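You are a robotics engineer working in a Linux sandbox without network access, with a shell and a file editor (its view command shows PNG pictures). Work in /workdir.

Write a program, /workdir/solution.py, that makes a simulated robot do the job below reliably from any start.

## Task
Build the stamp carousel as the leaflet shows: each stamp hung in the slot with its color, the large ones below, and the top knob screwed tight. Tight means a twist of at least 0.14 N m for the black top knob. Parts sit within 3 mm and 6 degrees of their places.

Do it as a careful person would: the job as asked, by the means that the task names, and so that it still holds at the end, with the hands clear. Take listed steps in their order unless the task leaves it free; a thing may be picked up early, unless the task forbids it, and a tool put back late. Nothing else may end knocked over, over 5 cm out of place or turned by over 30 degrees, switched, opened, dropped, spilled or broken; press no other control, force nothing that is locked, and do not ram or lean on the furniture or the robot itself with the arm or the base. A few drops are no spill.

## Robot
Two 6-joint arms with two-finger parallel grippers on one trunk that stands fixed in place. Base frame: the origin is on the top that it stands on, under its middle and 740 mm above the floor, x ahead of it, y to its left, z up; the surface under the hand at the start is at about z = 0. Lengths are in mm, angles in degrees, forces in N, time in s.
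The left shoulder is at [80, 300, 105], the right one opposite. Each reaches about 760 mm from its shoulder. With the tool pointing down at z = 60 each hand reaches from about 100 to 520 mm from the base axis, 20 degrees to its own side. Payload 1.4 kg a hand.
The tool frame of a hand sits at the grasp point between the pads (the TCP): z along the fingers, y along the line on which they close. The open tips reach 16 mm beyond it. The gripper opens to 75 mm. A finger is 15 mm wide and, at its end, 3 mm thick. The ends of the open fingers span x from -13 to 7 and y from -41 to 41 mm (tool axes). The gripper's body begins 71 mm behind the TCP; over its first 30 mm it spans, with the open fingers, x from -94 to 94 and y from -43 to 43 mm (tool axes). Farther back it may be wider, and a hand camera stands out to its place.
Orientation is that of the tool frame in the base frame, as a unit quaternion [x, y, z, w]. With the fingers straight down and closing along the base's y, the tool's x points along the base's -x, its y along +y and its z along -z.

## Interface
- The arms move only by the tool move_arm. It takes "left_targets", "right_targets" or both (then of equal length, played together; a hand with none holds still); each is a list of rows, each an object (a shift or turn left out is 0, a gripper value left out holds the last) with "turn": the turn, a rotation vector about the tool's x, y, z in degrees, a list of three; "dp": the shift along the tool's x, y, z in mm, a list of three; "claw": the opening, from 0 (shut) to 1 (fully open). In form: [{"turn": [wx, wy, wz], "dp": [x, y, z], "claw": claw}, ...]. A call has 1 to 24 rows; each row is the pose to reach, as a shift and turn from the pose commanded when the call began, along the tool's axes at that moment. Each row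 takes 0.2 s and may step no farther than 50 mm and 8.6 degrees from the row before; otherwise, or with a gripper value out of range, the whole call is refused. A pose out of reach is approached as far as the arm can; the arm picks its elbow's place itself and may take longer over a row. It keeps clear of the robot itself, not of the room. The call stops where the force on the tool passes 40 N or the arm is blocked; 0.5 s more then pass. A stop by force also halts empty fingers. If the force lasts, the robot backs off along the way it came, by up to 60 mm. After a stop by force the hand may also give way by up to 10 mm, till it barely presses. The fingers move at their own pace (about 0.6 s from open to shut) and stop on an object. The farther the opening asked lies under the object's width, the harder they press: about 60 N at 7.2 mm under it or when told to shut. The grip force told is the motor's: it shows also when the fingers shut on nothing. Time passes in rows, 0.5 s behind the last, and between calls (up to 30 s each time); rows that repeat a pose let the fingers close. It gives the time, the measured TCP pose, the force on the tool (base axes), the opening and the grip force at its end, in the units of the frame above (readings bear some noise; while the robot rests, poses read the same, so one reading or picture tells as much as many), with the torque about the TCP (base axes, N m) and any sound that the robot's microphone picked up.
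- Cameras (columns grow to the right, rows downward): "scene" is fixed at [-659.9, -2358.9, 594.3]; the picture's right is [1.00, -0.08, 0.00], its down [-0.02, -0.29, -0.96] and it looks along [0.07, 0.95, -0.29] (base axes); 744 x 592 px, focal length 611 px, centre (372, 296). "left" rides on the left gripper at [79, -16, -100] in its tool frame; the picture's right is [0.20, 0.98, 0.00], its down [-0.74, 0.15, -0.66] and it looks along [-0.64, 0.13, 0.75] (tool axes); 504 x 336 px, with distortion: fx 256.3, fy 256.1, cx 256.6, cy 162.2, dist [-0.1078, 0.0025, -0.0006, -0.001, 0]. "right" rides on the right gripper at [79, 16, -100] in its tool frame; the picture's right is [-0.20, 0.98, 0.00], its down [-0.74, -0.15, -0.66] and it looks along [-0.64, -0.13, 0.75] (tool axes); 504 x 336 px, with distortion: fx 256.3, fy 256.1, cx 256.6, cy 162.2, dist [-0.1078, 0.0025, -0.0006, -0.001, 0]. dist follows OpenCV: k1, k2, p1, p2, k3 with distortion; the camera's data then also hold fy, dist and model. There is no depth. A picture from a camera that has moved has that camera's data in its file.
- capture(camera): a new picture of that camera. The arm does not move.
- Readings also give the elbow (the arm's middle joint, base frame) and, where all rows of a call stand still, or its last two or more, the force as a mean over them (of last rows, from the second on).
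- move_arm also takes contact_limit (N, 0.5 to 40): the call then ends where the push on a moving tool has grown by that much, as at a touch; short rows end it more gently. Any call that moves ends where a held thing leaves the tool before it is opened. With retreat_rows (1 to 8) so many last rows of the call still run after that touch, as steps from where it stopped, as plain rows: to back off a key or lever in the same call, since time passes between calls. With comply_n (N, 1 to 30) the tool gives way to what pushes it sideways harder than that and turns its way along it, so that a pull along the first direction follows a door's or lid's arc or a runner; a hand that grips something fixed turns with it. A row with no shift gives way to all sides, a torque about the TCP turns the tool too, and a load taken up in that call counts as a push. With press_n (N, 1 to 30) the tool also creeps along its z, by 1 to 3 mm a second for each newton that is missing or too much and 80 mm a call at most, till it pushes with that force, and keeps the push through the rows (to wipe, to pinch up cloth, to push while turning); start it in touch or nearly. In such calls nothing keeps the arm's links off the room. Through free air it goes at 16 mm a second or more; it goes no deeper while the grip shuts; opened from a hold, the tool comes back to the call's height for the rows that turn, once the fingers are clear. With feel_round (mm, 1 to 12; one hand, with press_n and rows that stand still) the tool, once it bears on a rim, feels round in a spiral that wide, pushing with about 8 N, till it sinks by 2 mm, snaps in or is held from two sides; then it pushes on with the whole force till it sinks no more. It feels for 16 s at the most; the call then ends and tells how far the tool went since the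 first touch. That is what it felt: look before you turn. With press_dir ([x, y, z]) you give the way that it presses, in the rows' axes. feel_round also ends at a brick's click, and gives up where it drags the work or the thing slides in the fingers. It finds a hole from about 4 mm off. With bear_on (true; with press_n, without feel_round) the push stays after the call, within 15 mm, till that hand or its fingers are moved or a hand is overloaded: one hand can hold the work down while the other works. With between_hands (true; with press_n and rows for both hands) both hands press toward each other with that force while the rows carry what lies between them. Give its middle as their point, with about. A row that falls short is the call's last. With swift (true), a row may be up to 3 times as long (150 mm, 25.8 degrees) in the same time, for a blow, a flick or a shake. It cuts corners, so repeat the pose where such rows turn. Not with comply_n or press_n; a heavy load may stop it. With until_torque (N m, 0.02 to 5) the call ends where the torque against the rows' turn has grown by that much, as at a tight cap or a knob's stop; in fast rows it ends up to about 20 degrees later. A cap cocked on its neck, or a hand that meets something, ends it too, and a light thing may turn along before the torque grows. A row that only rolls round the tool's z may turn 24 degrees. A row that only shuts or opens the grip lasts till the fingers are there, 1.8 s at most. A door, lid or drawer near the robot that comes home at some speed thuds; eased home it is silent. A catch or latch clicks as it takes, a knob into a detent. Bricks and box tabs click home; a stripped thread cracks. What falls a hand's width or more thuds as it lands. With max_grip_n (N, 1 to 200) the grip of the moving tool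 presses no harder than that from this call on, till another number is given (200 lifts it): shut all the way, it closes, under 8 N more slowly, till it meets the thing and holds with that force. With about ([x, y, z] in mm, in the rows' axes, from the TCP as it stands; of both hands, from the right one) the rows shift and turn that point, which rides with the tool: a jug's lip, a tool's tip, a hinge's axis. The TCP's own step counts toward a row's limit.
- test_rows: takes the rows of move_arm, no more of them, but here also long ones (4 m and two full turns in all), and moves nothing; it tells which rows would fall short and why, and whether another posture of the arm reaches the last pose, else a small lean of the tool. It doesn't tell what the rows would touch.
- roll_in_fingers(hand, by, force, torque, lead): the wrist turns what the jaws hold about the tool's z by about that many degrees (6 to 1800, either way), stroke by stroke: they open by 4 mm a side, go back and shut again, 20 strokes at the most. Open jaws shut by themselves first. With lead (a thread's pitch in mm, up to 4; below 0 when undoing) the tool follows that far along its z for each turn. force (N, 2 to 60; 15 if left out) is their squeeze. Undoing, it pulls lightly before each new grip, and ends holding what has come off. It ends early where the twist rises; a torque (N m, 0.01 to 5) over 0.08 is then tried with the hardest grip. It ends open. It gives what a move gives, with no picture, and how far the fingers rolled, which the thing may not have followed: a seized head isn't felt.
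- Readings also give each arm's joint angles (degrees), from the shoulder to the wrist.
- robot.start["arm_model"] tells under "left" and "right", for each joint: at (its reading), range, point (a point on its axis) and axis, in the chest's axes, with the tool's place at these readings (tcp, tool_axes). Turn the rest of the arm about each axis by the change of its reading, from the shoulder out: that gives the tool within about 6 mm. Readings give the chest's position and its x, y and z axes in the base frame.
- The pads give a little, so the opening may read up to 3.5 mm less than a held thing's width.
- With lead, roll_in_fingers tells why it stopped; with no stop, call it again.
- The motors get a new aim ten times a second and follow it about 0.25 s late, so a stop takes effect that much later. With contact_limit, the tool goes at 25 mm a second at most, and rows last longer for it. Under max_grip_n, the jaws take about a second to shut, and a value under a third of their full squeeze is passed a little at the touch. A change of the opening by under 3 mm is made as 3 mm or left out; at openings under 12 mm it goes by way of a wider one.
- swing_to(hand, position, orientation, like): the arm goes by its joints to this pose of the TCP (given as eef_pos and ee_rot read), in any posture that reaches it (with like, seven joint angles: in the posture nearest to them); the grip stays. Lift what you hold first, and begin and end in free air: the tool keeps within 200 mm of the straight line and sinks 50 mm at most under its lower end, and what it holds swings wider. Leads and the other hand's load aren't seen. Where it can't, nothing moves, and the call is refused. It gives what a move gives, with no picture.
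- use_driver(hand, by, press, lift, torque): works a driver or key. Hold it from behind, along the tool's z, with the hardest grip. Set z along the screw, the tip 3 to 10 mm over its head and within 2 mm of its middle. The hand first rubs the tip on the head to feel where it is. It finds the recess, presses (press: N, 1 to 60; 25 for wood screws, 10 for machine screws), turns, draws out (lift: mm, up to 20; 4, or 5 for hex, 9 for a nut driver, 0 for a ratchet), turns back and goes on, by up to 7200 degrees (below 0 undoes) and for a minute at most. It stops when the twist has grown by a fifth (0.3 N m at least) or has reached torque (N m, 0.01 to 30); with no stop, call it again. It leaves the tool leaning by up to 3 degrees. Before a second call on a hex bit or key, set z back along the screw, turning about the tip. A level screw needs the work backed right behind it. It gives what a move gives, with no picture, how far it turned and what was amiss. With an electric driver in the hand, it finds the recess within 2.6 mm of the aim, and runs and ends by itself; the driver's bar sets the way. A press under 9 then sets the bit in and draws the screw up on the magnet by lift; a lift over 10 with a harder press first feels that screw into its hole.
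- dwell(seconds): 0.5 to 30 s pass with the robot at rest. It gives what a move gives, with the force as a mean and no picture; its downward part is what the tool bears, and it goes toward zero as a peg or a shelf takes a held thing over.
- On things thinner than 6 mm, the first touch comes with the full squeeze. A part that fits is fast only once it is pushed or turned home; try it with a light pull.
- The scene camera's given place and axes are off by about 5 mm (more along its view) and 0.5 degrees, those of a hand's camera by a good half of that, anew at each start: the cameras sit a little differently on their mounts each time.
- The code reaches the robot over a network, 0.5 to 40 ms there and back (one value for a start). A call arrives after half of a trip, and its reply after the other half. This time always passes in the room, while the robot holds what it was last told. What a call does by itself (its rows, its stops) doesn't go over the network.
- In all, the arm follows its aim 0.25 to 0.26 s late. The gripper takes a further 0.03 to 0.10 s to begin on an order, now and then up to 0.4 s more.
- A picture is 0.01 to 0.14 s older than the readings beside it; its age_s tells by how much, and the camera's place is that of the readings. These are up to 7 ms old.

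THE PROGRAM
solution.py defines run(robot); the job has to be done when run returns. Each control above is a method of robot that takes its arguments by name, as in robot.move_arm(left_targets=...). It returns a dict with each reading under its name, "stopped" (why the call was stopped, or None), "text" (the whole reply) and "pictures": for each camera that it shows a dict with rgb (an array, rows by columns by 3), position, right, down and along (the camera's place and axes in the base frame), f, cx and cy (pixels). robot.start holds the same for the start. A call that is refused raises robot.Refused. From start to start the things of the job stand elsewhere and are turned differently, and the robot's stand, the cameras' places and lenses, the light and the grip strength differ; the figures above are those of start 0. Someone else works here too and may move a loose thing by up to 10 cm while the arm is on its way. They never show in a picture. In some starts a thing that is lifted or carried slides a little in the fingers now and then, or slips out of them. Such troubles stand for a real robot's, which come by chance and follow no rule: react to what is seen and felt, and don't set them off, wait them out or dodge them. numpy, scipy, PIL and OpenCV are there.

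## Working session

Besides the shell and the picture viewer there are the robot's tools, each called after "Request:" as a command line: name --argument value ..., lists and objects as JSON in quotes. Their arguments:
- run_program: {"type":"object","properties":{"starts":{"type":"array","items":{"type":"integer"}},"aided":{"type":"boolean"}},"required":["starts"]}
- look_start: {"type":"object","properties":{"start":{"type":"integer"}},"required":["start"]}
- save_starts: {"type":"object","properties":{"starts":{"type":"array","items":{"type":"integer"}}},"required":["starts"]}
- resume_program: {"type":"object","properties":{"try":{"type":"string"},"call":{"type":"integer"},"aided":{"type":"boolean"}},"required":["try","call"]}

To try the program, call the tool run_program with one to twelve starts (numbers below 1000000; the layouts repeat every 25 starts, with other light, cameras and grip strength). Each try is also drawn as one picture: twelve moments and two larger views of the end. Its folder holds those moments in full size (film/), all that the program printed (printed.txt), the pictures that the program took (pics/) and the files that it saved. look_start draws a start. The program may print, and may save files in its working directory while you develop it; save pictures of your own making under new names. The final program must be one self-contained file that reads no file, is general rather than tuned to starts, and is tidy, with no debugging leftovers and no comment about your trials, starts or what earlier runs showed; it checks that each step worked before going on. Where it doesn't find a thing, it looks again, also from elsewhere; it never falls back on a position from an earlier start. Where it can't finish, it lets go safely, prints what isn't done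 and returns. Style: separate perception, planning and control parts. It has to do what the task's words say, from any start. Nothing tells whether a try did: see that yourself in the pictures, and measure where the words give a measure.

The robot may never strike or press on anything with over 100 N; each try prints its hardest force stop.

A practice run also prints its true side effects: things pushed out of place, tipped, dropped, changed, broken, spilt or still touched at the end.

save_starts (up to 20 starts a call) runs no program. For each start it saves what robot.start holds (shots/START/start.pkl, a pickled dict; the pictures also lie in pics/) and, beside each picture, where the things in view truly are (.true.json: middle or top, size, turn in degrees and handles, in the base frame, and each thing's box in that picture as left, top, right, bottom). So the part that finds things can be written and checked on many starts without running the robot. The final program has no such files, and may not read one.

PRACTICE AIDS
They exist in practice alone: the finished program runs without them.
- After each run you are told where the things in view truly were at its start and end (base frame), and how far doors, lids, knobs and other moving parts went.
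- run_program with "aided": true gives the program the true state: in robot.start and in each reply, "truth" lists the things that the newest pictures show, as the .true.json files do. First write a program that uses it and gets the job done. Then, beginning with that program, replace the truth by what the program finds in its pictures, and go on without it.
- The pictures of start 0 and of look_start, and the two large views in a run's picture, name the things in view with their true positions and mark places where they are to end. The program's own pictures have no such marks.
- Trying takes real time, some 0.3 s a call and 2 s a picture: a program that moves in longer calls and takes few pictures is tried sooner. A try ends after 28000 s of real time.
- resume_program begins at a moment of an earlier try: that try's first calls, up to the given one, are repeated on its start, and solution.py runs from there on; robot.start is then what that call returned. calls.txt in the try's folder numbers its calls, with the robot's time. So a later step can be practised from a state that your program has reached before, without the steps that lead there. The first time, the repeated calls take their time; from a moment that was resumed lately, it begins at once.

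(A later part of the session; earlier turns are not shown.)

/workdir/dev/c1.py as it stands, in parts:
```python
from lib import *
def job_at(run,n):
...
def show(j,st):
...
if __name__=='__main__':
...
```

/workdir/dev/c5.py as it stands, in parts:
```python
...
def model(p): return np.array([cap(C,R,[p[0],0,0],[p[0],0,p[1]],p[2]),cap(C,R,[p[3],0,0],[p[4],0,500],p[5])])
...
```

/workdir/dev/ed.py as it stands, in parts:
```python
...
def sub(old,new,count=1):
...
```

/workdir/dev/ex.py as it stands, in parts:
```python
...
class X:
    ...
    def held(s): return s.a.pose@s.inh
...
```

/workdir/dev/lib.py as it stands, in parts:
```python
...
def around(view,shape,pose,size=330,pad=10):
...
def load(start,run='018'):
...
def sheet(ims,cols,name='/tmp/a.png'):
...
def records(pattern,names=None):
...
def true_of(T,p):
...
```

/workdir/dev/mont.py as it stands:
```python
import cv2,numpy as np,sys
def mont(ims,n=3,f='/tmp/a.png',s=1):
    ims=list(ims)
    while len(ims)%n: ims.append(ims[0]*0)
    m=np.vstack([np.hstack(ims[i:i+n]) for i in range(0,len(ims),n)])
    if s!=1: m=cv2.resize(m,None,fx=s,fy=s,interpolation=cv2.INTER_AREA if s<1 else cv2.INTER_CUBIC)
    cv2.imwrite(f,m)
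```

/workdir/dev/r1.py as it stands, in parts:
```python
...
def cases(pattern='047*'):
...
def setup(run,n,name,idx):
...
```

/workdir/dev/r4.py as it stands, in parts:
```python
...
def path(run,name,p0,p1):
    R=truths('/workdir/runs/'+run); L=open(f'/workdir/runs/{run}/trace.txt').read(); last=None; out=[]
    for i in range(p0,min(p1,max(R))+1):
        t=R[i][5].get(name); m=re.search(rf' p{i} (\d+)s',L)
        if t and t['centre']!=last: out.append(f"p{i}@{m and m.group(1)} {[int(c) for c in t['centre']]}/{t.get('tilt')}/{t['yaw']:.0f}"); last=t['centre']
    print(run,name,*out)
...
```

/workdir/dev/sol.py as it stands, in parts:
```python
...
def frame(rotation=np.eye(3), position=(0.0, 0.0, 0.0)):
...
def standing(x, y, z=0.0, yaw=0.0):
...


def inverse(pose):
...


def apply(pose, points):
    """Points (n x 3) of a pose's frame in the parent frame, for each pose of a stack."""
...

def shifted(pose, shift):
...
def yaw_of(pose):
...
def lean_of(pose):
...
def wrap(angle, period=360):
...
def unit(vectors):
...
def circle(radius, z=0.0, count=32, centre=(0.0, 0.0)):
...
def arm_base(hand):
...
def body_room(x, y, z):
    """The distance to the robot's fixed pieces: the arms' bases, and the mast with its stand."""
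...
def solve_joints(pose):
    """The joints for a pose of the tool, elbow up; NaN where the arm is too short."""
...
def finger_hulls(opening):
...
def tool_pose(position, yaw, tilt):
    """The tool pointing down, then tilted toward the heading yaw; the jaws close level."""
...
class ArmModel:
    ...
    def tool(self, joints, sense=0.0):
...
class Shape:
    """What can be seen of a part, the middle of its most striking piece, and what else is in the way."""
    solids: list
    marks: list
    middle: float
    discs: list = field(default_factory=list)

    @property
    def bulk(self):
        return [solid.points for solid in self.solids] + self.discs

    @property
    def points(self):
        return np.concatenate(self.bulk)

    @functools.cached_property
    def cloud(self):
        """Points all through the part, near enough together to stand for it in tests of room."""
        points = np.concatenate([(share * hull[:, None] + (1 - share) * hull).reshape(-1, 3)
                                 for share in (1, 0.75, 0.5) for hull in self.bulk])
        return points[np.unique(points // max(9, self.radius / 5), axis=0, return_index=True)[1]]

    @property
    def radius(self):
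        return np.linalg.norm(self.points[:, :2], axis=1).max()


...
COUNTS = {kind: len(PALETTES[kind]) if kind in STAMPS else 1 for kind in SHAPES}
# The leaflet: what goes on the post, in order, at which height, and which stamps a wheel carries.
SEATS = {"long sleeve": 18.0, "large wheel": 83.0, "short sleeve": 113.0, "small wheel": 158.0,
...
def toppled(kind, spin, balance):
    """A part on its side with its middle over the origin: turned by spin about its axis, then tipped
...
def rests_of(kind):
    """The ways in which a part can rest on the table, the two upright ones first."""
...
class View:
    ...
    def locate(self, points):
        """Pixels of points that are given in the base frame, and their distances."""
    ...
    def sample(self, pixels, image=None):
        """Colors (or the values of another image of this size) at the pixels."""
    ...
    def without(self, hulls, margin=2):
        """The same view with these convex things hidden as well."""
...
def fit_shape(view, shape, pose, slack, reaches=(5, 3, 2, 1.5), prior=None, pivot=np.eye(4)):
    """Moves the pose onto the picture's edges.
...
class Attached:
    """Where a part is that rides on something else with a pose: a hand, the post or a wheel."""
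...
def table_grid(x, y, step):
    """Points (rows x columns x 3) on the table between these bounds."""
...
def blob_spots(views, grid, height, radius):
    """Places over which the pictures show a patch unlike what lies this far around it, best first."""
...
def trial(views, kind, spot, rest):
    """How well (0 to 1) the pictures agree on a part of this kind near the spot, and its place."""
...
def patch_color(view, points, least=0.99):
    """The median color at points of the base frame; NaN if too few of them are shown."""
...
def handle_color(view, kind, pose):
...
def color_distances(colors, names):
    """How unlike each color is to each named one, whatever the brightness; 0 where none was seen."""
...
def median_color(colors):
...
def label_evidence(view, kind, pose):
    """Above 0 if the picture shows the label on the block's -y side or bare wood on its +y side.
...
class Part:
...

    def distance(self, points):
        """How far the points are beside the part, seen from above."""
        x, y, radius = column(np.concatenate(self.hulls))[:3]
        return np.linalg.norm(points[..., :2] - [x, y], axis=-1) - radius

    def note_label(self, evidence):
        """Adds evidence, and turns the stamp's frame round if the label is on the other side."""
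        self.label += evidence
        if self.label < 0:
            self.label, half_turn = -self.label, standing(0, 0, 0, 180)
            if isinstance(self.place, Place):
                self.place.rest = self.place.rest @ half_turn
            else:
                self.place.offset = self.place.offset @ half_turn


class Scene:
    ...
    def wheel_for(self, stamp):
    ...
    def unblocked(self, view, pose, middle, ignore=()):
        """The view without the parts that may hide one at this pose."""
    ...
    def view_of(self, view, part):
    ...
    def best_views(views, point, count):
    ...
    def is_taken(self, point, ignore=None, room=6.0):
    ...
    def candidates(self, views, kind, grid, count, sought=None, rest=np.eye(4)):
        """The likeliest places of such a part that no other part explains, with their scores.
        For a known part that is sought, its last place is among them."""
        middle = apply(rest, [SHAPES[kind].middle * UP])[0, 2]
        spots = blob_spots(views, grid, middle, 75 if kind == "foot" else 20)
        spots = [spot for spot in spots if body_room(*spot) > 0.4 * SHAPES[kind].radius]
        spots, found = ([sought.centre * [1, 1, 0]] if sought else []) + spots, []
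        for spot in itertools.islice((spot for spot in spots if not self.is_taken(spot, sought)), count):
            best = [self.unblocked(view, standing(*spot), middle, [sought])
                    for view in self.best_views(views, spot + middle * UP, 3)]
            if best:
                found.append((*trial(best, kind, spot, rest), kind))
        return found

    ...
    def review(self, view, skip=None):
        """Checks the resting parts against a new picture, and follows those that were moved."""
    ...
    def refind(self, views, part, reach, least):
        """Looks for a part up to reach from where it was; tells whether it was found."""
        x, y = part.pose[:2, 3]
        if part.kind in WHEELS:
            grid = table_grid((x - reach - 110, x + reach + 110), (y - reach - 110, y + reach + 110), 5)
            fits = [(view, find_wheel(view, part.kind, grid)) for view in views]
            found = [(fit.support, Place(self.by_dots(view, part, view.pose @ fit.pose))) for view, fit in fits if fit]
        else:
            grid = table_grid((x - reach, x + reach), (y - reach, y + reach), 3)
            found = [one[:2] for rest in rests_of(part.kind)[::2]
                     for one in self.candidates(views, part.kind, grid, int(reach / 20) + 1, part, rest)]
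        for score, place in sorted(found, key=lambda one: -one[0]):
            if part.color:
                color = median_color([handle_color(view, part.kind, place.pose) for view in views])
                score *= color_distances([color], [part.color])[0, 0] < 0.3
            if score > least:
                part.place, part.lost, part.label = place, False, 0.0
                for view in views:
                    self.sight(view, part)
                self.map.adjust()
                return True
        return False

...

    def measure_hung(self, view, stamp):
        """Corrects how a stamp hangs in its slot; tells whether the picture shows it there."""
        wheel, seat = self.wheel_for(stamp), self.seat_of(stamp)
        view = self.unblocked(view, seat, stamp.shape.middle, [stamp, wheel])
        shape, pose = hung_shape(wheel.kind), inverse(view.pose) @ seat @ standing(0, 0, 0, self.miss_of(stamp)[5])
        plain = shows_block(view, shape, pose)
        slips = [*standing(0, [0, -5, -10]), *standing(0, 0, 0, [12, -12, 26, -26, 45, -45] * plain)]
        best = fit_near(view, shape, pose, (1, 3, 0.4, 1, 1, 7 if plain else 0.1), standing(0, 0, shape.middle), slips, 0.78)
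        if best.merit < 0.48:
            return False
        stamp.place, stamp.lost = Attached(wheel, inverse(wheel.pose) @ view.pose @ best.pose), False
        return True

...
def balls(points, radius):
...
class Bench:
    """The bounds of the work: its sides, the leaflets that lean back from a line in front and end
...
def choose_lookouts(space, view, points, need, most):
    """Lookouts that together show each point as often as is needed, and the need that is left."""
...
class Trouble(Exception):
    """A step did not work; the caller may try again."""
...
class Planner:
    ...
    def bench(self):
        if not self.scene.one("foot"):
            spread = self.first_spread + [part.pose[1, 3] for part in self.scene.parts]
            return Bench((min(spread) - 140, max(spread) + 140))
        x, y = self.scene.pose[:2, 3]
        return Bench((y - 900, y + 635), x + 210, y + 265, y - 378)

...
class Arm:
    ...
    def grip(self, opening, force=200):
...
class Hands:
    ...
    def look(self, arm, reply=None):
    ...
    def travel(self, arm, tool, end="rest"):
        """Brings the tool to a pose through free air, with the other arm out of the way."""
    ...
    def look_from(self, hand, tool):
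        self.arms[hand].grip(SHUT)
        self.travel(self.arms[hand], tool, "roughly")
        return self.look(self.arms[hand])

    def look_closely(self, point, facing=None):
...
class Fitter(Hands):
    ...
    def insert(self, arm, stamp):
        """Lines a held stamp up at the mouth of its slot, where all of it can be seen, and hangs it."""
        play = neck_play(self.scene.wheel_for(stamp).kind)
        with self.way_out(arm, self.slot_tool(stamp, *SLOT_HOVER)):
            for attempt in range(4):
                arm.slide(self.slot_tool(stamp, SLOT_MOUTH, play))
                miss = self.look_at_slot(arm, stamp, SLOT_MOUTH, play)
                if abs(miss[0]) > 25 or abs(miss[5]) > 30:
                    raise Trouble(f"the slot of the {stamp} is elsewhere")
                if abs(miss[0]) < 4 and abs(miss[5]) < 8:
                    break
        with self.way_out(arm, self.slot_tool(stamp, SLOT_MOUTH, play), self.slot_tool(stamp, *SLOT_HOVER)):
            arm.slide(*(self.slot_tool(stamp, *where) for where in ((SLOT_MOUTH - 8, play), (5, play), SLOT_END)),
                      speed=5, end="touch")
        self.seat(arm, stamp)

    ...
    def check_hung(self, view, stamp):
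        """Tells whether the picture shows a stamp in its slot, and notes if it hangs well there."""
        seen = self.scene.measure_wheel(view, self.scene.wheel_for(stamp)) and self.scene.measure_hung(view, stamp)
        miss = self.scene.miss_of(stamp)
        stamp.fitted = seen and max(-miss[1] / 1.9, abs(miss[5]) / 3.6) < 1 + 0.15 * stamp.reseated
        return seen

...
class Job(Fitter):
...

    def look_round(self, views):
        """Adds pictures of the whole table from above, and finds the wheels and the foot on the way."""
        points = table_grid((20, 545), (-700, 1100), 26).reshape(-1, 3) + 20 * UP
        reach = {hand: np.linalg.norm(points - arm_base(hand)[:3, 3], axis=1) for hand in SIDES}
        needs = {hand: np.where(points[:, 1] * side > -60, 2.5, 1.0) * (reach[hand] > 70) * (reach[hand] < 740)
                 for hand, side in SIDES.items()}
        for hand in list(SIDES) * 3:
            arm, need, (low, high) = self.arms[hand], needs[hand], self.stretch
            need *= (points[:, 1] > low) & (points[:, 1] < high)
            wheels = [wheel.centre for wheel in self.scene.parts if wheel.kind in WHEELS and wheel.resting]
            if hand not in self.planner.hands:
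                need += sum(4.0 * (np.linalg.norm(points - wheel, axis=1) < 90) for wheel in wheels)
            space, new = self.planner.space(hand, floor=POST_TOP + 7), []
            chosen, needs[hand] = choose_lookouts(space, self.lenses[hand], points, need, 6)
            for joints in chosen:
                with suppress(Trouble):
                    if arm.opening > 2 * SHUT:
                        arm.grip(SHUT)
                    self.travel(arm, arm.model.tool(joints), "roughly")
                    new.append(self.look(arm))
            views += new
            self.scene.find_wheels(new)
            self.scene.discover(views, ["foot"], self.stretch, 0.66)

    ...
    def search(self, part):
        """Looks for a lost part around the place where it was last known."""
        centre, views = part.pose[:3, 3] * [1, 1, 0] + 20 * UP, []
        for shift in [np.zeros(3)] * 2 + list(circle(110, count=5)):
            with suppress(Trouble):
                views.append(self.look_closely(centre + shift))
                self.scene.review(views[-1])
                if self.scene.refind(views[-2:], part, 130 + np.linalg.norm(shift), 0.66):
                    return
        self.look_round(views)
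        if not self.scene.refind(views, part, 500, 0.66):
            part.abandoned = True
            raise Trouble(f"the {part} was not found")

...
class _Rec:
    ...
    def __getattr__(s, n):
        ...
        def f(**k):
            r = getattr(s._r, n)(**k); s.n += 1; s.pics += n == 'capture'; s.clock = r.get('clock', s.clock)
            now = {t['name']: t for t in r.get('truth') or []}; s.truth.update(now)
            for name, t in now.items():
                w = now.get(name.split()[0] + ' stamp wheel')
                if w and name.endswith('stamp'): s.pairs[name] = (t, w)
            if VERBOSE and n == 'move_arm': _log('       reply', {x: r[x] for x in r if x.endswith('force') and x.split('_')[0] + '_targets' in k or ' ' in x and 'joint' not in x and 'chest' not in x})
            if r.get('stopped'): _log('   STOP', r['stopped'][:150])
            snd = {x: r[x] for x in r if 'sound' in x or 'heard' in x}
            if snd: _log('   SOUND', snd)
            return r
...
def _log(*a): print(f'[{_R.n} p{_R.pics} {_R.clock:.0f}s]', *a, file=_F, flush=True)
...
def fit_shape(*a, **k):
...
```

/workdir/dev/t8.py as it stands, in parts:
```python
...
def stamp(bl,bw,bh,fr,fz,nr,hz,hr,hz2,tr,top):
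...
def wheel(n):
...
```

```bash
cd /workdir/runs && grep -n "yawerr -\?1[0-9][0-9]" 041_start212/trace.txt 041_start215/trace.txt 042_start220/trace.txt 042_start223/trace.txt 046_start228/trace.txt 047_start260/trace.txt | sed 's/\[[^]]*\] label/label/; s/trace.txt//' | cut -c1-150; grep -n "large yellow" 047_start260/trace.txt | cut -c1-130 | grep -v "SURVEY\|round"
```

```text
041_start212/:405:[867 p218 1710s]   held True sup 0.89 n 148 x1 label 4.6 yawerr 146 lean 0/0
041_start212/:408:[869 p219 1714s]   held True sup 0.70 n 107 x15 label 5.8 yawerr 147 lean 1/0
041_start215/:260:[513 p127 1005s]   held True sup 0.83 n 142 x1 label 1.2 yawerr -180 lean 1/0
041_start215/:262:[516 p128 1012s]   held True sup 0.87 n 68 x1 label 1.2 yawerr -180 lean 1/2
041_start215/:265:[518 p129 1015s]   held True sup 0.62 n 26 x2 label 1.2 yawerr -180 lean 0/1
042_start220/:292:[553 p134 1124s]   held True sup 0.81 n 140 x3 label 13.7 yawerr 135 lean 0/0
042_start220/:295:[555 p135 1127s]   held True sup 0.67 n 61 x1 label 13.7 yawerr 136 lean 0/0
042_start220/:306:[572 p138 1163s]   held True sup 0.90 n 133 x1 label 13.7 yawerr 169 lean 1/0
042_start220/:309:[574 p139 1167s]   held True sup 0.71 n 35 x1 label 13.7 yawerr 167 lean 0/0
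042_start223/:447:[869 p205 1734s]   held True sup 0.79 n 170 x15 label 6.8 yawerr 142 lean 1/0
042_start223/:450:[871 p206 1739s]   held True sup 0.57 n 41 x7 label 6.8 yawerr 145 lean 0/0
046_start228/:194:[394 p100 816s]   held True sup 0.86 n 175 x1 label 0.5 yawerr 178 lean 0/1
047_start260/:200:[433 p102 868s]   held True sup 0.72 n 204 x15 label 13.8 yawerr 178 lean 87/89
047_start260/:202:[436 p103 880s]   held True sup 0.81 n 242 x3 label 9.3 yawerr 180 lean 1/2
047_start260/:208:[452 p106 905s]   held True sup 0.88 n 173 x1 label 9.3 yawerr 179 lean 1/1
047_start260/:210:[456 p107 918s]   held True sup 0.88 n 175 x1 label 9.3 yawerr 179 lean 0/1
047_start260/:213:[458 p108 922s]   held True sup 0.64 n 64 x1 label 9.3 yawerr 178 lean 0/1
23:[130 p39 276s] TAKE left large yellow stamp cost 4.9 tilt 33 way 0 ang 0.0 [371.1 235.6   0. ]
27:[141 p41 298s] TABLE left large yellow stamp cost 4.5 tilt 34 way 0 ang 0.0 [200.  601.1   0. ]
188:[408 p98 821s] TAKE left large yellow stamp cost 0.2 tilt 25 way 0 ang 0.0 [200. 602.   0.]
194:[420 p99 844s] SEARCH large yellow stamp
196:[423 p100 846s]   refind large yellow stamp (np.float64(130.0), 0.66) True [-70.5  21. ] -78 label 2.4 lean 88 89
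197:[423 p100 846s] TAKE left large yellow stamp cost 6.2 tilt 58 way 0 ang 0.0 [129.8 624.4  10.1]
201:[433 p102 868s] TABLE left large yellow stamp cost 5.1 tilt 57 way 0 ang 0.0 [245.  630.8   0. ]
205:[443 p104 890s] TAKE left large yellow stamp cost 0.5 tilt 25 way 0 ang 0.0 [245.1 633.3   0. ]
209:[452 p106 905s] SLOT left large yellow stamp cost 0.3 tilt 26 way 0 ang 0.0 
```

```bash
cd /workdir/runs && grep VERD 041_start215/printed.txt | cut -c1-300; sed -n '252,272p' 041_start215/trace.txt | cut -c1-150; sed -n '192,200p' 046_start228/trace.txt | cut -c1-150; for r in 04[126]*; do grep -h "SLOT" -B1 $r/trace.txt | grep -o "label [0-9.]*" ; done | awk '{print $2}' | sort -n | head -30 | tr '\n' ' '
```

```text
VERDICT !brass collar [ -91.  173. -188.] !black top knob [ -95.  -232.  -196.5] -1/-1.0/te6 0/-0.5/pi5 0/0.5/or7 1/-1.1/gr4 1/-0.1/gr2 0/-1.0/bl4 !small red stamp 179/-1.0/re3 0/-0.7/bl1 0/-0.3/re0 1/-1.0/bl0 0/-0.7/pu3 1/-1.0/or1 0/-0.2/ye2 -1/-1.3/ye5
[498 p124 977s]   slot [-0.7  0.3  4.5 -0.1  0.2  0.4]
[499 p124 979s]   release at [ 38.9  33.5 124.3]
[501 p124 981s]   side look left tilt 42 aside 59
[504 p125 986s]   wheel True sup 0.96 n 205 x1 [ -0.7  -0.2 157.2] yaw 40.6 lean 0.2
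[504 p125 986s]   hung True sup 0.75 n 137 x10 [ 0.3  0.8  0.3 -0.3 -0.6 -2.5] TRUE yaw -1 out -1.0
[504 p125 986s] TAKE left small red stamp cost 0.6 tilt 25 way 0 ang 0.0 [384.8   0.5   0. ]
[509 p126 998s]   seen sup 0.80 n 139 x10 [ 0.1 -0.7  0.3  0.   0.  -5.6] label 2.5
[511 p126 1003s]   width 17.8
[513 p127 1005s]   held True sup 0.83 n 142 x1 [-0.6  1.5  0.4  0.8  0.3  6.1] label 1.2 yawerr -180 lean 1/0
[513 p127 1005s] SLOT left small red stamp cost 0.9 tilt 26 way 0 ang 0.0 
[516 p128 1012s]   held True sup 0.87 n 68 x1 [ 0.  -0.2 -0.  -0.3 -0.2 -0. ] label 1.2 yawerr -180 lean 1/2
[516 p128 1012s]   wheel True sup 0.84 n 114 x1 [ -0.4   0.5 158. ] yaw 41.0 lean 0.1
[516 p128 1012s]   slot [ -0.9 -38.3   6.6  -0.6  -0.3  -0.6]
[518 p129 1015s]   held True sup 0.62 n 26 x2 [ 0.4  0.1 -0.   0.  -0.   0. ] label 1.2 yawerr -180 lean 0/1
[518 p129 1015s]   wheel True sup 0.90 n 143 x1 [ -0.5   0.4 158.2] yaw 41.4 lean 0.2
[518 p129 1015s]   slot [ 0.2 -0.1  4.7 -0.2  0.1 -0.4]
[519 p129 1018s]   release at [ 10.8 -50.8 125.2]
[521 p129 1020s]   side look right tilt 35 aside -1
[527 p130 1032s]   wheel True sup 1.00 n 124 x1 [ -0.4   1.  158.6] yaw 41.6 lean 0.2
[527 p130 1032s]   hung True sup 0.69 n 163 x10 [ 0.6  0.6  0.2 -0.5 -0.1  0.1] TRUE yaw -1 out -0.8
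[527 p130 1032s] TAKE left small black stamp cost 1.1 tilt 25 way 0 ang 0.0 [  86.5 -134.4    0. ]
[387 p99 795s]   hung True sup 0.77 n 76 x4 [ 0.1  0.2  0.3 -0.1 -0.1  0.3] TRUE yaw -1 out 0.2
[389 p99 800s]   width 21.7
[394 p100 816s]   held True sup 0.86 n 175 x1 [   2.1    0.1    0.7    0.4    0.9 -179.9] label 0.5 yawerr 178 lean 0/1
[394 p100 816s]   wheel True sup 0.93 n 166 x1 [-1.1  1.9 82.3] yaw 150.8 lean 1.9
[394 p100 816s]   slot [   4.   -35.4    8.7    0.     2.8 -178.6]
[395 p100 818s]   TROUBLE the slot of the large blue stamp is elsewhere
[395 p100 818s] TABLE left large blue stamp cost 5.1 tilt 33 way 0 ang 0.0 [245.  631.2   0. ]
[397 p101 824s]   held True sup 0.83 n 196 x1 [  0.   -0.1  -0.1   0.1   0.4 179.9] label 1.8 yawerr -1 lean 0/1
[399 p101 828s]   release at [-95.7 500.8   2.5]
0.1 0.6 0.6 0.8 0.9 0.9 0.9 1.0 1.1 1.1 1.1 1.1 1.2 1.4 1.4 1.5 1.5 1.6 1.7 1.7 1.7 1.7 1.8 1.8 1.8 1.8 1.9 1.9 1.9 2.0 
```

```bash
cd /workdir/dev && cat > r5.py <<'E'
from lib import *
rows=[]
for r in records('04[1267]*',('measure','measure_hung')):
    p,S=r['part'],r['S']
    if p.kind not in STAMPS or lean_of(p.pose)>20: continue
    t=true_of(r['truth'],p)
    if not t: continue
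    try: v=r['view']()
    except Exception: continue
    before=p.label
    if r['name']=='measure':
        e=wrap(yaw_of(p.pose)-t['yaw'])
        if 25<abs(e)<155 or np.linalg.norm(p.pose[:2,3]-t['centre'][:2])>25 or t['tilt']>10: continue
        good=1 if abs(e)<90 else -1
        fit=fit_shape(S.view_of(v,p),p.shape,inverse(v.pose)@p.pose,(4,4,1.2,.6,.6,5),(6,4,3,2,1.5))
        if fit.support<.66: continue
        pose=v.pose@fit.pose; vv=S.view_of(v,p)
    else:
        e=wrap(yaw_of(p.pose)-t['yaw']); good=-1 if abs(e)>170 and t['centre'][2]>60 and np.linalg.norm(p.pose[:2,3]-t['centre'][:2])<25 else 1
        if not S.measure_hung(v,p): continue
        pose=p.pose; w=S.wheel_for(p); vv=S.unblocked(v,pose,p.shape.middle,[p,w]).without([apply(inverse(v.pose)@w.pose,w.shape.discs[0])])
    ev=label_evidence(vv,p.kind,pose); eye=inverse(inverse(v.pose)@pose)[:3,3]
    hl,hw=STAMPS[p.kind][:2]; s=np.sign(eye[1])
    g=np.stack(np.meshgrid(np.linspace(-1.3,1.3,52)*hl,[s*hw],np.linspace(19,-2,24),indexing='ij'),-1)[:,0].transpose(1,0,2)
    crop=v.sample(v.locate(apply(pose,g.reshape(-1,3)).reshape(g.shape))[0])
    rows.append(dict(run=r['run'][-12:],index=r['index'],name=r['name'],part=str(p),good=good,before=before,ev=ev,eye=eye,crop=crop,islabel=good*-s>0,px=abs(unit(eye)[1])*10*256/np.linalg.norm(eye)))
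pickle.dump(rows,open('/tmp/labels.pkl','wb'))
E
time python3 r5.py; cat > r6.py <<'E'
from lib import *
R=pickle.load(open('/tmp/labels.pkl','rb'))
for name in ('measure','measure_hung'):
    X=[r for r in R if r['name']==name]; s=np.array([r['ev']*r['good'] for r in X]); print(name,len(X),'zero',(s==0).sum(),'wrong',np.sort(s[s<0]),'pct',np.percentile(s[s!=0],[5,25,50,75]))
X=[r for r in R if r['name']=='measure']; b=np.array([r['before']*r['good'] for r in X]); print('before wrong',[(r['run'],r['part'],round(r['before'],1),round(r['ev']*r['good'],1)) for r in X if r['good']<0]); print(np.percentile(b,[5,10,25,50,75]))
W=sorted([r for r in R if r['ev']*r['good']<-.1],key=lambda r:r['ev']*r['good'])[:24]+[r for r in R if r['name']=='measure_hung' and r['ev']][::14][:24]
ims=[]
for r in W:
    im=cv2.resize(r['crop'][...,::-1].astype(np.uint8),(200,92),interpolation=cv2.INTER_CUBIC); cv2.putText(im,f"{r['run'][-3:]} {r['index']} {'L' if r['islabel'] else 'W'} {r['ev']*r['good']:.1f} {r['name'][-4:]} {r['px']:.0f}",(2,10),0,.42,(0,255,255)); ims.append(im)
sheet(ims,6)
E
python3 r6.py
```

```text
measure 632 zero 194 wrong [-0.14 -0.13 -0.08 -0.05 -0.03 -0.03 -0.02 -0.01 -0.01 -0.01 -0.   -0.   -0.   -0.   -0.   -0.  ] pct [0.   0.18 1.62 5.72]
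measure_hung 519 zero 126 wrong [-0.1] pct [2.31 6.3  6.3  6.3 ]
before wrong [('041_start215', 'small red stamp', np.float64(2.6), np.float64(2.8)), ('046_start228', 'large teal stamp', np.float64(0.0), np.float64(1.2)), ('046_start247', 'large purple stamp', 0.0, np.float64(4.2)), ('047_start250', 'small green stamp', np.float64(0.3), np.float64(6.3)), ('047_start256', 'small yellow stamp', np.float64(0.1), np.float64(2.1)), ('047_start256', 'large teal stamp', np.float64(6.8), -0.0), ('047_start256', 'large teal stamp', np.float64(6.8), np.float64(-0.0)), ('047_start260', 'large teal stamp', np.float64(0.2), np.float64(2.2)), ('047_start260', 'large yellow stamp', np.float64(9.3), -0.0), ('047_start260', 'large yellow stamp', np.float64(9.3), np.float64(-0.0))]
[ 0.07  0.34  1.7   5.65 15.46]
real	0m59.172s
user	0m56.434s
sys	0m0.877s
```

View /tmp/a.png

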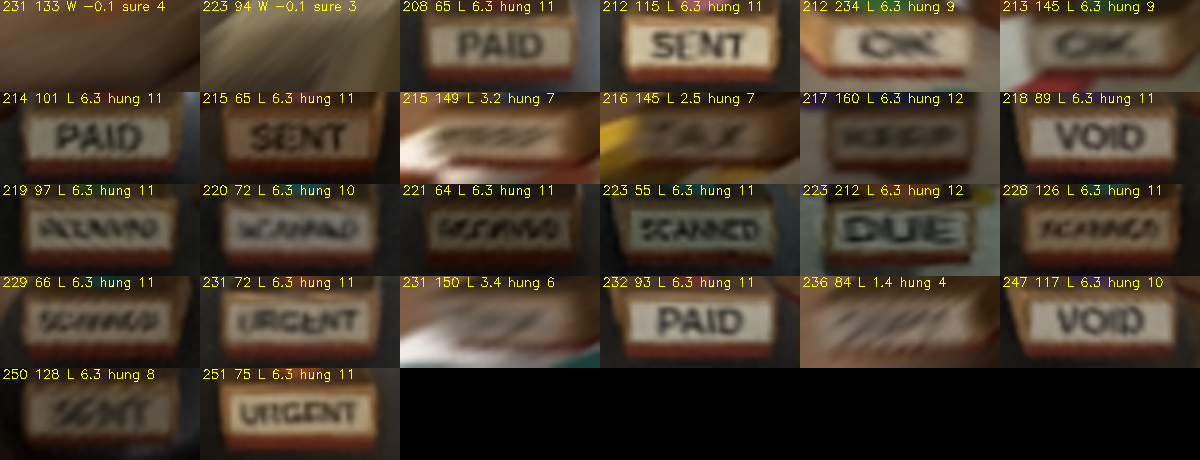

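```bash
cd /workdir/dev && cat > r7.py <<'E'
from lib import *
ims=[];seen=set()
for r in records('047*',('measure',)):
    p,S=r['part'],r['S']
    if not p.lying: continue
    key=(r['run'],str(p),tuple((p.pose[:2,3]//60)))
    if key in seen: continue
    seen.add(key); v=r['view'](); vv=S.view_of(v,p); pose=inverse(v.pose)@p.pose
    f=fit_shape(vv,p.shape,pose,(4,4,1.2,.6,.6,5),(6,4,3,2,1.5),pivot=inverse(p.place.rest))
    g=fit_shape(vv,CLOSE_SHAPES[p.kind],pose,(4,4,4,2,2,5),(6,4,3,2,1.5),pivot=inverse(p.place.rest))
    t=true_of(r['truth'],p); dz=(v.pose@g.pose-p.pose)[2,3]
    im=around(vv,p.shape,f.pose,200); cv2.putText(im,f"{r['run'][-3:]} {r['index']} {f.support:.2f} {g.support:.2f} dz{dz:.1f}",(2,12),0,.42,(0,255,255)); ims.append(im)
print(len(ims)); sheet(ims[:30],6)
E
python3 r7.py
```

```text
41
```

View /tmp/a.png

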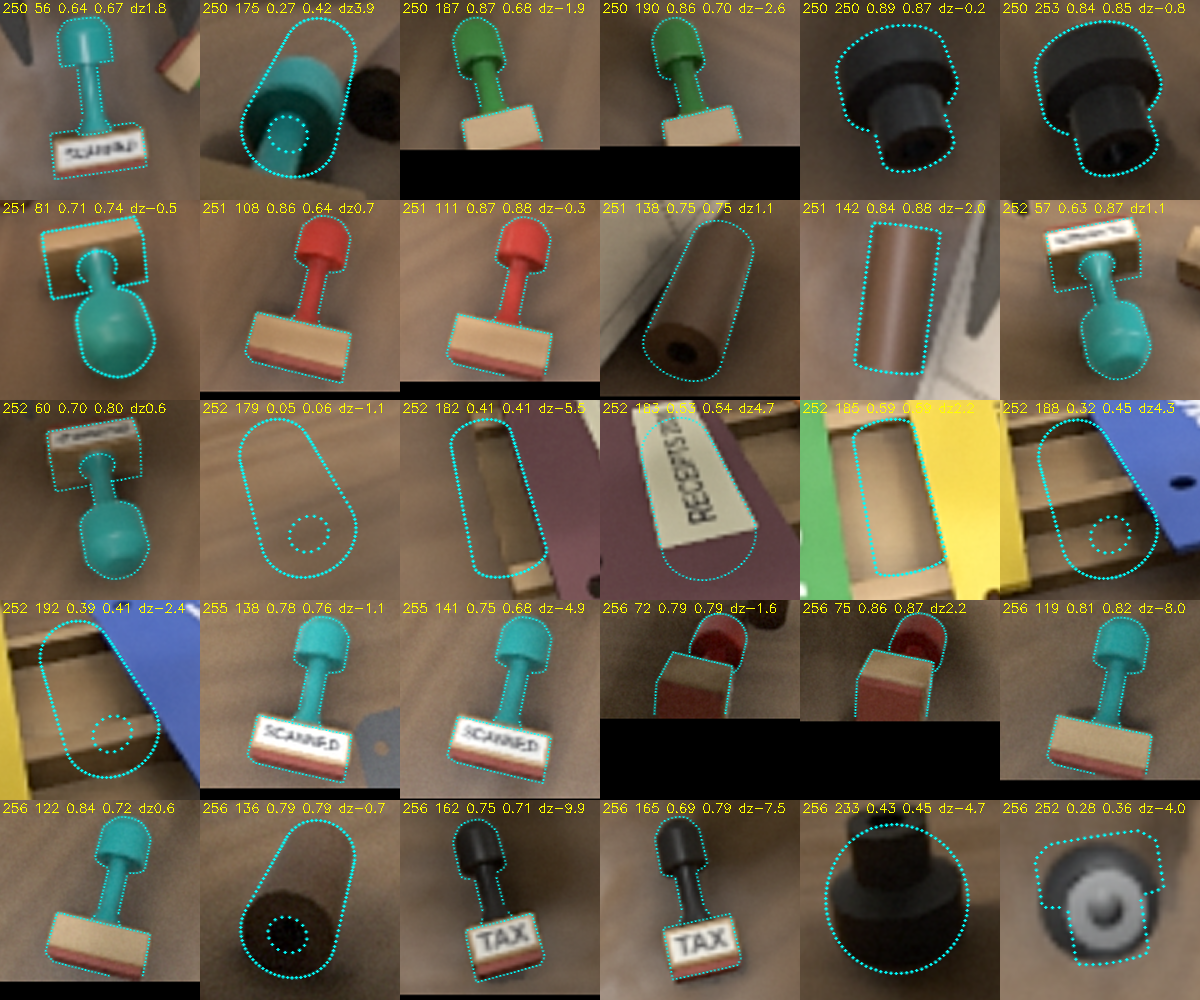

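```bash
cd /workdir && cat dev/ed.py && cat > /tmp/e1.py <<'E'
import sys; sys.path.insert(0,'/workdir/dev')
from ed import sub
# wrist motor
sub('''    """The shoulder, elbow, forearm's end and wrist, and the pose of the tool."""''','''    """The shoulder, elbow, forearm's end, wrist and the motor that sticks out of it, and the pose of the tool."""''')
sub('''    rotation = palm @ rot(0, q[4]) @ rot(2, q[5])
    return np.stack([shoulder, elbow, knuckle, wrist], -2), frame(rotation, wrist + rotation @ TOOL_OFFSET)''',
'''    rotation = palm @ rot(0, q[4]) @ rot(2, q[5])
    return (np.stack([shoulder, elbow, knuckle, wrist, wrist + palm @ WRIST_MOTOR], -2),
            frame(rotation, wrist + rotation @ TOOL_OFFSET))''')
sub('''TOOL_OFFSET = np.array([44.0, 0.0, 166.3])
''','''TOOL_OFFSET, WRIST_MOTOR = np.array([44.0, 0.0, 166.3]), np.array([-64.0, 0.0, -9.0])
''')
sub('''    shoulder, elbow, knuckle, wrist = np.moveaxis(points, -2, 0)
''','''    shoulder, elbow, knuckle, wrist = np.moveaxis(points, -2, 0)[:4]
''')
sub('''    """Balls along the arm from the middle of the upper arm to the wrist."""
    shares = np.array([[3, 3, 0, 0], [1.5, 4.5, 0, 0], [0, 6, 0, 0], [0, 5, 1, 0], [0, 4, 2, 0], [0, 3, 3, 0],
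                       [0, 2, 4, 0], [0, 1, 5, 0], [0, 0, 6, 0], [0, 0, 3, 3], [0, 0, 0, 6]]) / 6
    return balls(shares @ points, 46)''','''    """Balls along the arm from the middle of the upper arm to the wrist's motor."""
    places = np.r_[0.5, 0.75, np.linspace(1, 2, 7), 2.5, 3, 4]
    return balls(np.maximum(1 - abs(places[:, None] - np.arange(5)), 0) @ points, 46)''')
# knob on its head
sub('''         "knob": [toppled("knob", 0, balance) for balance in (10, 20)]}''','''         "knob": [toppled("knob", 0, balance) for balance in (10, 20)] + [frame(rot(1, 180), 29.3 * UP)]}''')
sub('''    """The tool in the frame of a part that lies on its side: its middle is between the fingertips."""
    middle = apply(rest, [SHAPES[kind].middle * UP])[0]
    return inverse(rest) @ tool_pose(middle, [[0], [180]], SIDE_TILTS).reshape(-1, 4, 4) @ frame(position=(-1, 0, -11))''',
'''    """The tool in the frame of a part that has toppled: its middle is between the fingertips."""
    headings = np.arange(0, 360, 180 if lean_of(rest) < 135 else 45)
    tools = tool_pose(np.zeros(3), headings[:, None], SIDE_TILTS).reshape(-1, 4, 4) @ frame(position=(-1, 0, -11))
    return inverse(rest) @ raised(tools, apply(rest, [SHAPES[kind].middle * UP])[0, 2], 0)''')
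sub('''        tools = tool_pose(np.zeros(3), HEADINGS[:, None], TILTS) @ frame(position=np.negative(self.pad))
        lowest = apply(tools, finger_hulls(0)[0])[..., 2].min(-1)
        return shifted(tools, np.maximum(self.height, self.floor + 1.5 - lowest)[..., None] * UP)''',
'''        tools = tool_pose(np.zeros(3), HEADINGS[:, None], TILTS) @ frame(position=np.negative(self.pad))
        return raised(tools, self.height, self.floor)''')
sub('''@dataclass
class Grip:
    """How a kind of part is held. The point pad of the tool meets its axis at that height, or higher
    if the fingertips would come under floor. Then its width, the squeeze (N) and its weight (kg)."""''',
'''def raised(tools, height, floor):
    """The tools raised by this height, or by more if their fingertips would not clear the floor."""
    lowest = apply(tools, finger_hulls(0)[0])[..., 2].min(-1)
    return shifted(tools, np.maximum(height, floor + 1.5 - lowest)[..., None] * UP)


@dataclass
class Grip:
    """How a kind of part is held. The point pad of the tool meets its axis at that height, with the
    fingertips above floor. Then its width, the squeeze (N) and its weight (kg)."""''')
sub('''    raised = solve_joints(np.array([tool_pose((reach, 0, 265), 0, tilt)
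                                    for reach, tilt in ((230, 29), (310, 29), (390, 33), (470, 47))]))''','''    ahead = solve_joints(np.array([tool_pose((reach, 0, 265), 0, tilt)
                                   for reach, tilt in ((230, 29), (310, 29), (390, 33), (470, 47))]))''')
sub("return (raised[:, None] + np.array(turns))","return (ahead[:, None] + np.array(turns))")
sub('''        for rest in [part.place.rest] if part.lying else rests_of(part.kind)[2:]:''','''        for rest in rests_of(part.kind)[2:]:''')
# tolerance
sub('''            if gap(arm.pose, tool)[0] > 4.5:''','''            if gap(arm.pose, tool)[0] > (8 if part.lying else 4.5):''')
# label
sub('''    if len(face) < 45:
        return 0.0''','''    if len(face) < 45 or lean_of(pose) > 25:
        return 0.0''')
sub('''    """Above 0 if the picture shows the label on the block's -y side or bare wood on its +y side.''','''    """Above 0 if an upright stamp shows the label on its block's -y side or bare wood on its +y side.''')
sub('''                part.place, part.lost, part.label = place, False, 0.0
''','''                part.place, part.lost, part.label, part.inspected = place, False, 0.0, 0
''')
sub('''        stamp.place, stamp.lost = Attached(wheel, inverse(wheel.pose) @ view.pose @ best.pose), False
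''','''        stamp.place, stamp.lost = Attached(wheel, inverse(wheel.pose) @ view.pose @ best.pose), False
        view = view.without([apply(best.pose, shape.solids[-1].points)])
        stamp.label = min(stamp.label + 1, 2.5) + label_evidence(view, stamp.kind, stamp.pose)
''')
E
echo
```

```text
import glob
def sub(old,new,count=1):
    hits=[f for f in sorted(glob.glob('/workdir/src/*.py'))+['/workdir/dev/tail.py'] if old in open(f).read()]
    n=sum(open(f).read().count(old) for f in hits)
    if n==0 or (count and n!=count): print('!! FAILED',n,repr(old[:70])); return
    for f in hits:
        s=open(f).read(); open(f,'w').write(s.replace(old,new))
```

```bash
cd /workdir && sed -i 's/min(stamp.label + 1, 2.5)/min(stamp.label, 2.5)/' /tmp/e1.py && cat >> /tmp/e1.py <<'E'
sub('''        """Corrects how a stamp hangs in its slot; tells whether the picture shows it there."""''',
'''        """Corrects how a stamp hangs in its slot; tells whether the picture shows it there.
        A clear look at its outer face outweighs what was known of its label."""''')
sub('''    def distance(self, points):
        """How far the points''','''    @property
    def reversed(self):
        """Whether a stamp was seen hanging with its label toward the post."""
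        return self.label < -0.5

    def distance(self, points):
        """How far the points''')
sub('''        stamp.fitted = seen and max(-miss[1] / 1.9, abs(miss[5]) / 3.6) < 1 + 0.15 * stamp.reseated
''','''        straight = max(-miss[1] / 1.9, abs(miss[5]) / 3.6) < 1 + 0.15 * stamp.reseated
        stamp.fitted = seen and straight and not stamp.reversed
''')
sub('''                if abs(miss[0]) > 25 or abs(miss[5]) > 30:
''','''                if stamp.reversed:
                    stamp.note_label(0)
                    raise Trouble(f"the label of the {stamp} faces inward")
                if abs(miss[0]) > 25 or abs(miss[5]) > 30:
''')
# candidates
sub('''        For a known part that is sought, its last place is among them."""
        middle = apply(rest, [SHAPES[kind].middle * UP])[0, 2]
        spots = blob_spots(views, grid, middle, 75 if kind == "foot" else 20)
        spots = [spot for spot in spots if body_room(*spot) > 0.4 * SHAPES[kind].radius]
        spots, found = ([sought.centre * [1, 1, 0]] if sought else []) + spots, []
        for spot in itertools.islice((spot for spot in spots if not self.is_taken(spot, sought)), count):
''','''        A known part that is sought has to show its color, and may touch others or be at its last place."""
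        middle = apply(rest, [SHAPES[kind].middle * UP])[0, 2]
        spots = blob_spots(views, grid, middle, 75 if kind == "foot" else 20)
        spots = [spot for spot in spots if body_room(*spot) > 0.4 * SHAPES[kind].radius]
        if sought:
            spots = [sought.centre * [1, 1, 0]] + [spot for spot in spots if sought.may_show(views, spot + middle * UP)]
        spots, found = (spot for spot in spots if not self.is_taken(spot, sought, -5 if sought else 6)), []
        for spot in itertools.islice(spots, count):
''')
sub('''    def note_label(self, evidence):''','''    def may_show(self, views, point, tolerance=0.45):
        """Whether the pictures have a stamp's color at this point; other parts are not told by color."""
        color = median_color([patch_color(view, point + circle(4, count=6)) for view in views])
        return not self.color or color_distances([color], [self.color])[0, 0] < tolerance

    def note_label(self, evidence):''')
sub('''            grid = table_grid((x - reach, x + reach), (y - reach, y + reach), 3)
            found = [one[:2] for rest in rests_of(part.kind)[::2]
                     for one in self.candidates(views, part.kind, grid, int(reach / 20) + 1, part, rest)]
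        for score, place in sorted(found, key=lambda one: -one[0]):
            if part.color:
                color = median_color([handle_color(view, part.kind, place.pose) for view in views])
                score *= color_distances([color], [part.color])[0, 0] < 0.3
            if score > least:
''','''            grid = table_grid((x - reach, x + reach), (y - reach, y + reach), 3)
            found = [one[:2] for rest in rests_of(part.kind)[::2]
                     for one in self.candidates(views, part.kind, grid, int(reach / 20) + 1, part, rest)]
        for score, place in sorted(found, key=lambda one: -one[0]):
            middle = apply(place.pose, [part.shape.middle * UP])[0]
            stray = lean_of(place.pose) > 45 and middle[1] < self.pose[1, 3] + OTHER_WORK
            if score > least - 0.06 * bool(part.color) and part.may_show(views, middle, 0.3) and not stray:
''')
sub('''        return Bench((y - 900, y + 635), x + 210, y + 265, y - 378)''','''        return Bench((y - 900, y + 635), x + 210, y + 265, y + OTHER_WORK)''')
sub('''# The leaflet: what goes on the post''','''# How far to the left of the post the neighbouring work ends.
OTHER_WORK = -378.0
# The leaflet: what goes on the post''')
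# search
sub('''        self.arms[hand].grip(SHUT)
        self.travel(self.arms[hand], tool, "roughly")
        return self.look(self.arms[hand])
''','''        arm = self.arms[hand]
        if arm.opening > 2 * SHUT:
            arm.grip(SHUT)
        self.travel(arm, tool, "roughly")
        return self.look(arm)
''')
sub('''    def look_round(self, views):''','''    def look_over(self, hand, points, need, most):
        """Pictures from above that show the points as often as is needed, and the need that is left."""
        space, views = self.planner.space(hand, floor=POST_TOP + 7), []
        chosen, need = choose_lookouts(space, self.lenses[hand], points, need, most)
        for joints in chosen:
            with suppress(Trouble):
                views.append(self.look_from(hand, space.model.tool(joints)))
        return views, need

    def look_round(self, views):''')
sub('''            arm, need, (low, high) = self.arms[hand], needs[hand], self.stretch
''','''            need, (low, high) = needs[hand], self.stretch
''')
sub('''            space, new = self.planner.space(hand, floor=POST_TOP + 7), []
            chosen, needs[hand] = choose_lookouts(space, self.lenses[hand], points, need, 6)
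            for joints in chosen:
                with suppress(Trouble):
                    if arm.opening > 2 * SHUT:
                        arm.grip(SHUT)
                    self.travel(arm, arm.model.tool(joints), "roughly")
                    new.append(self.look(arm))
''','''            new, needs[hand] = self.look_over(hand, points, need, 6)
''')
sub('''        """Looks for a lost part around the place where it was last known."""
        centre, views = part.pose[:3, 3] * [1, 1, 0] + 20 * UP, []
        for shift in [np.zeros(3)] * 2 + list(circle(110, count=5)):
''','''        """Looks for a lost part around the place where it was last known: from above, closely, then everywhere."""
        centre, views = part.pose[:3, 3] * [1, 1, 0] + 20 * UP, []
        points = centre + table_grid((-150, 151), (-150, 151), 25).reshape(-1, 3)
        for hand in sorted(self.planner.hands, key=lambda hand: gap(arm_base(hand), part.pose)[0]):
            for view in self.look_over(hand, points, 2.5, 3)[0]:
                views.append(view)
                self.scene.review(view)
            if self.scene.refind(views, part, 220, 0.7):
                return
        for shift in [np.zeros(3)] * 2 + list(circle(110, count=5)):
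''')
sub('''                if self.scene.refind(views[-2:], part, 130 + np.linalg.norm(shift), 0.66):''','''                if self.scene.refind(views[-2:], part, 240, 0.66):''')
sub('''            if r.get('stopped'): _log''','''            for x in r:
                if 'leant' in x: _log('   LEANT', x); print('LEANT', s.n, x)
            if r.get('stopped'): _log''')
E
python3 /tmp/e1.py; grep -n "handle_color" src/*; cd dev; cat > r8.py <<'E'
from r1 import *
import time
for run,n,name,idx in cases():
    j,part,V,t,off=setup(run,n,name,idx); S=j.scene; out=[]; old=part.place
    for k in range(len(V)):
        t0=time.time(); ok=S.refind(V[max(0,k-1):k+1],part,240,.66)
        if ok: break
    c=np.mean([part.shape.points[:,2].max(),0]); mid=apply(part.pose,[c*UP])[0]
    print(run[-3:],name,len(V),'->',k+1 if ok else 'none',f'{time.time()-t0:.1f}s',t and ok and ((mid-t['centre']-[*off,0]).round(),round(lean_of(part.pose)),t.get('tilt')))
E
python3 r8.py
```

```text
src/f_find.py:116:def handle_color(view, kind, pose):
src/f_scene.py:213:            colors = [median_color([handle_color(self.view_of(view, stamp), kind, stamp.pose)
250 short sleeve 1 -> 1 1.2s (array([ 0.,  2., -0.]), 0, 0)
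250 large red stamp 2 -> 1 2.5s (array([ 0.,  1., -1.]), 0, 0)
250 large teal stamp 7 -> 1 0.5s (array([-2.,  1., -0.]), 88, 89)
250 small black stamp 1 -> 1 1.0s (array([ 1., -1., -1.]), 0, 0)
250 knob 1 -> 1 2.3s None
251 small green stamp 2 -> 1 0.7s (array([-1., -2., -1.]), 94, 96)
251 large teal stamp 3 -> 3 1.4s (array([-4., -0., -0.]), 88, 89)
251 large red stamp 1 -> 1 3.8s (array([ 4., -0., -0.]), 88, 89)
251 short sleeve 1 -> 1 1.3s (array([ 1., -2.,  1.]), 90, 90)
251 small black stamp 6 -> none 1.4s False
252 large teal stamp 6 -> 6 0.9s (array([-0.,  0., -0.]), 88, 89)
252 large red stamp 1 -> 1 3.9s (array([ 1.,  1., -1.]), 0, 0)
252 short sleeve 1 -> 1 1.5s (array([ 0.,  0., -3.]), 90, 84)
255 large teal stamp 7 -> none 0.1s False
255 large red stamp 1 -> 1 3.2s (array([-1.,  1., -1.]), 0, 0)
255 short sleeve 2 -> 2 1.5s (array([-1., -0.,  1.]), 90, 90)
256 large red stamp 2 -> none 3.9s False
256 large teal stamp 1 -> 1 0.9s (array([15.,  1., -0.]), 88, 89)
256 short sleeve 2 -> 2 1.7s (array([ 6., -6.,  1.]), 90, 90)
256 small black stamp 1 -> none 1.6s False
256 small green stamp 1 -> 1 1.6s (array([-5., -2., -1.]), 0, 0)
256 knob 1 -> 1 2.5s None
257 large teal stamp 6 -> 6 1.0s (array([-1., -0., -0.]), 88, 89)
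257 knob 2 -> none 2.8s False
257 large red stamp 1 -> 1 3.2s (array([-1.,  1., -1.]), 0, 0)
257 short sleeve 1 -> 1 1.4s (array([-1.,  3., -0.]), 0, 0)
257 small black stamp 1 -> none 1.1s False
257 small green stamp 6 -> 2 1.0s (array([ 2.,  1., -0.]), 88, 88)
259 short sleeve 1 -> none 0.9s False
259 large red stamp 7 -> 6 4.3s (array([ 2., -2., -3.]), 100, 92)
259 large teal stamp 7 -> none 0.7s False
260 large red stamp 1 -> 1 3.9s (array([10., -3., -0.]), 88, 89)
260 large teal stamp 3 -> 3 1.0s (array([ 1., -4., -0.]), 88, 89)
```

```bash
cd /workdir/dev; cat > r9.py <<'E'
from r1 import *
import lib
want=sys.argv[1:]
for run,n,name,idx in cases():
    if not any(w.split(':')[0] in run and w.split(':')[1] in name for w in want): continue
    j,part,V,t,off=setup(run,n,name,idx); S=j.scene; V=V[-2:]
    for v in V: S.review(v)
    x,y=part.pose[:2,3]; grid=table_grid((x-240,x+240),(y-240,y+240),3); print(run[-3:],name,t and (np.array(t['centre'][:2])+off).round(),t and t['tilt'])
    for rest in rests_of(part.kind)[::2]:
        middle=apply(rest,[part.shape.middle*UP])[0,2]; sp=blob_spots(V,grid,middle,20); o=[]
        for k,s in enumerate(sp):
            if t and np.linalg.norm(s[:2]-t['centre'][:2]-off)<35:
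                c=median_color([patch_color(v,s+middle*UP+circle(4,count=6)) for v in V]); sc,pl=trial([S.unblocked(v,standing(*s),middle,[part]) for v in S.best_views(V,s+middle*UP,3)] or V,part.kind,s,rest)
                c2=median_color([patch_color(v,apply(pl.pose,[part.shape.middle*UP])[0]+circle(4,count=6)) for v in V]); d=lambda c:part.color and round(color_distances([c],[part.color])[0,0],2)
                o.append(f"#{k} {s[:2].round()} d{d(c)} tk{int(S.is_taken(s,part,-5))} sc{sc:.2f} d{d(c2)}")
        print('   ',round(lean_of(rest)),len(sp),*o[:3])
E
python3 r9.py 256:red 256:black 257:knob 257:black 259:short 259:teal 251:black
```

```text
251 small black stamp [  6. 152.] 88
    0 42 #6 [ 16. 180.] d0.52 tk0 sc0.30 d0.58
    94 45 #3 [ -2. 186.] d0.56 tk0 sc0.53 d0.33 #4 [ 25. 162.] d0.53 tk0 sc0.35 d0.68
    88 46 #3 [ -2. 186.] d0.55 tk0 sc0.67 d0.33 #4 [ 25. 162.] d0.53 tk0 sc0.36 d0.43
256 large red stamp [410. 116.] 101
    0 64 #20 [382.  95.] d0.63 tk0 sc0.42 d0.25 #39 [394. 128.] d0.13 tk0 sc0.35 d0.18
    100 58 #0 [388. 122.] d0.1 tk0 sc0.41 d0.11 #13 [424. 125.] d0.49 tk0 sc0.82 d0.21
    88 55 #0 [388. 122.] d0.1 tk0 sc0.48 d0.11 #17 [424. 125.] d0.5 tk0 sc0.37 d0.22
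256 small black stamp [ 304. -187.] 88
    0 47 #5 [ 317. -218.] d0.79 tk1 sc0.52 d0.79 #8 [ 287. -164.] d0.65 tk0 sc0.40 d0.65
    94 45 #2 [ 314. -179.] d0.49 tk0 sc0.40 d0.5 #4 [ 275. -182.] d0.68 tk0 sc0.49 d0.68 #5 [ 290. -200.] d0.12 tk0 sc0.47 d0.68
    88 45 #2 [ 314. -179.] d0.5 tk0 sc0.82 d0.05 #4 [ 275. -182.] d0.68 tk0 sc0.41 d0.62 #5 [ 290. -200.] d0.12 tk0 sc0.48 d0.67
257 knob [434. 562.] 0
    0 52 #40 [413. 550.] dNone tk0 sc0.11 dNone #45 [410. 580.] dNone tk0 sc0.11 dNone #46 [434. 571.] dNone tk0 sc0.09 dNone
    68 54 #41 [413. 553.] dNone tk0 sc0.13 dNone #47 [434. 574.] dNone tk0 sc0.14 dNone
    90 53 #40 [413. 553.] dNone tk0 sc0.10 dNone #45 [434. 574.] dNone tk0 sc0.12 dNone
    180 47 #36 [449. 544.] dNone tk0 sc0.15 dNone #37 [410. 562.] dNone tk0 sc0.15 dNone
257 small black stamp [176. 240.] 88
    0 33 #22 [182. 247.] d0.39 tk0 sc0.56 d0.0
    94 26 #14 [203. 244.] d0.5 tk0 sc0.68 d0.0
    88 26 #14 [203. 244.] d0.49 tk0 sc0.75 d0.0
259 short sleeve [436.  61.] 90
    0 44 #1 [410.  79.] dNone tk0 sc0.27 dNone
    90 42 #2 [419.  76.] dNone tk0 sc0.63 dNone
259 large teal stamp [223. 220.] 89
    0 59 #8 [231. 196.] d1.24 tk0 sc0.25 d1.4 #40 [201. 229.] d0.84 tk0 sc0.17 d1.39
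    100 51 #0 [249. 220.] d1.12 tk0 sc0.31 d0.46
    88 53 #0 [249. 220.] d1.15 tk0 sc0.30 d1.2
```

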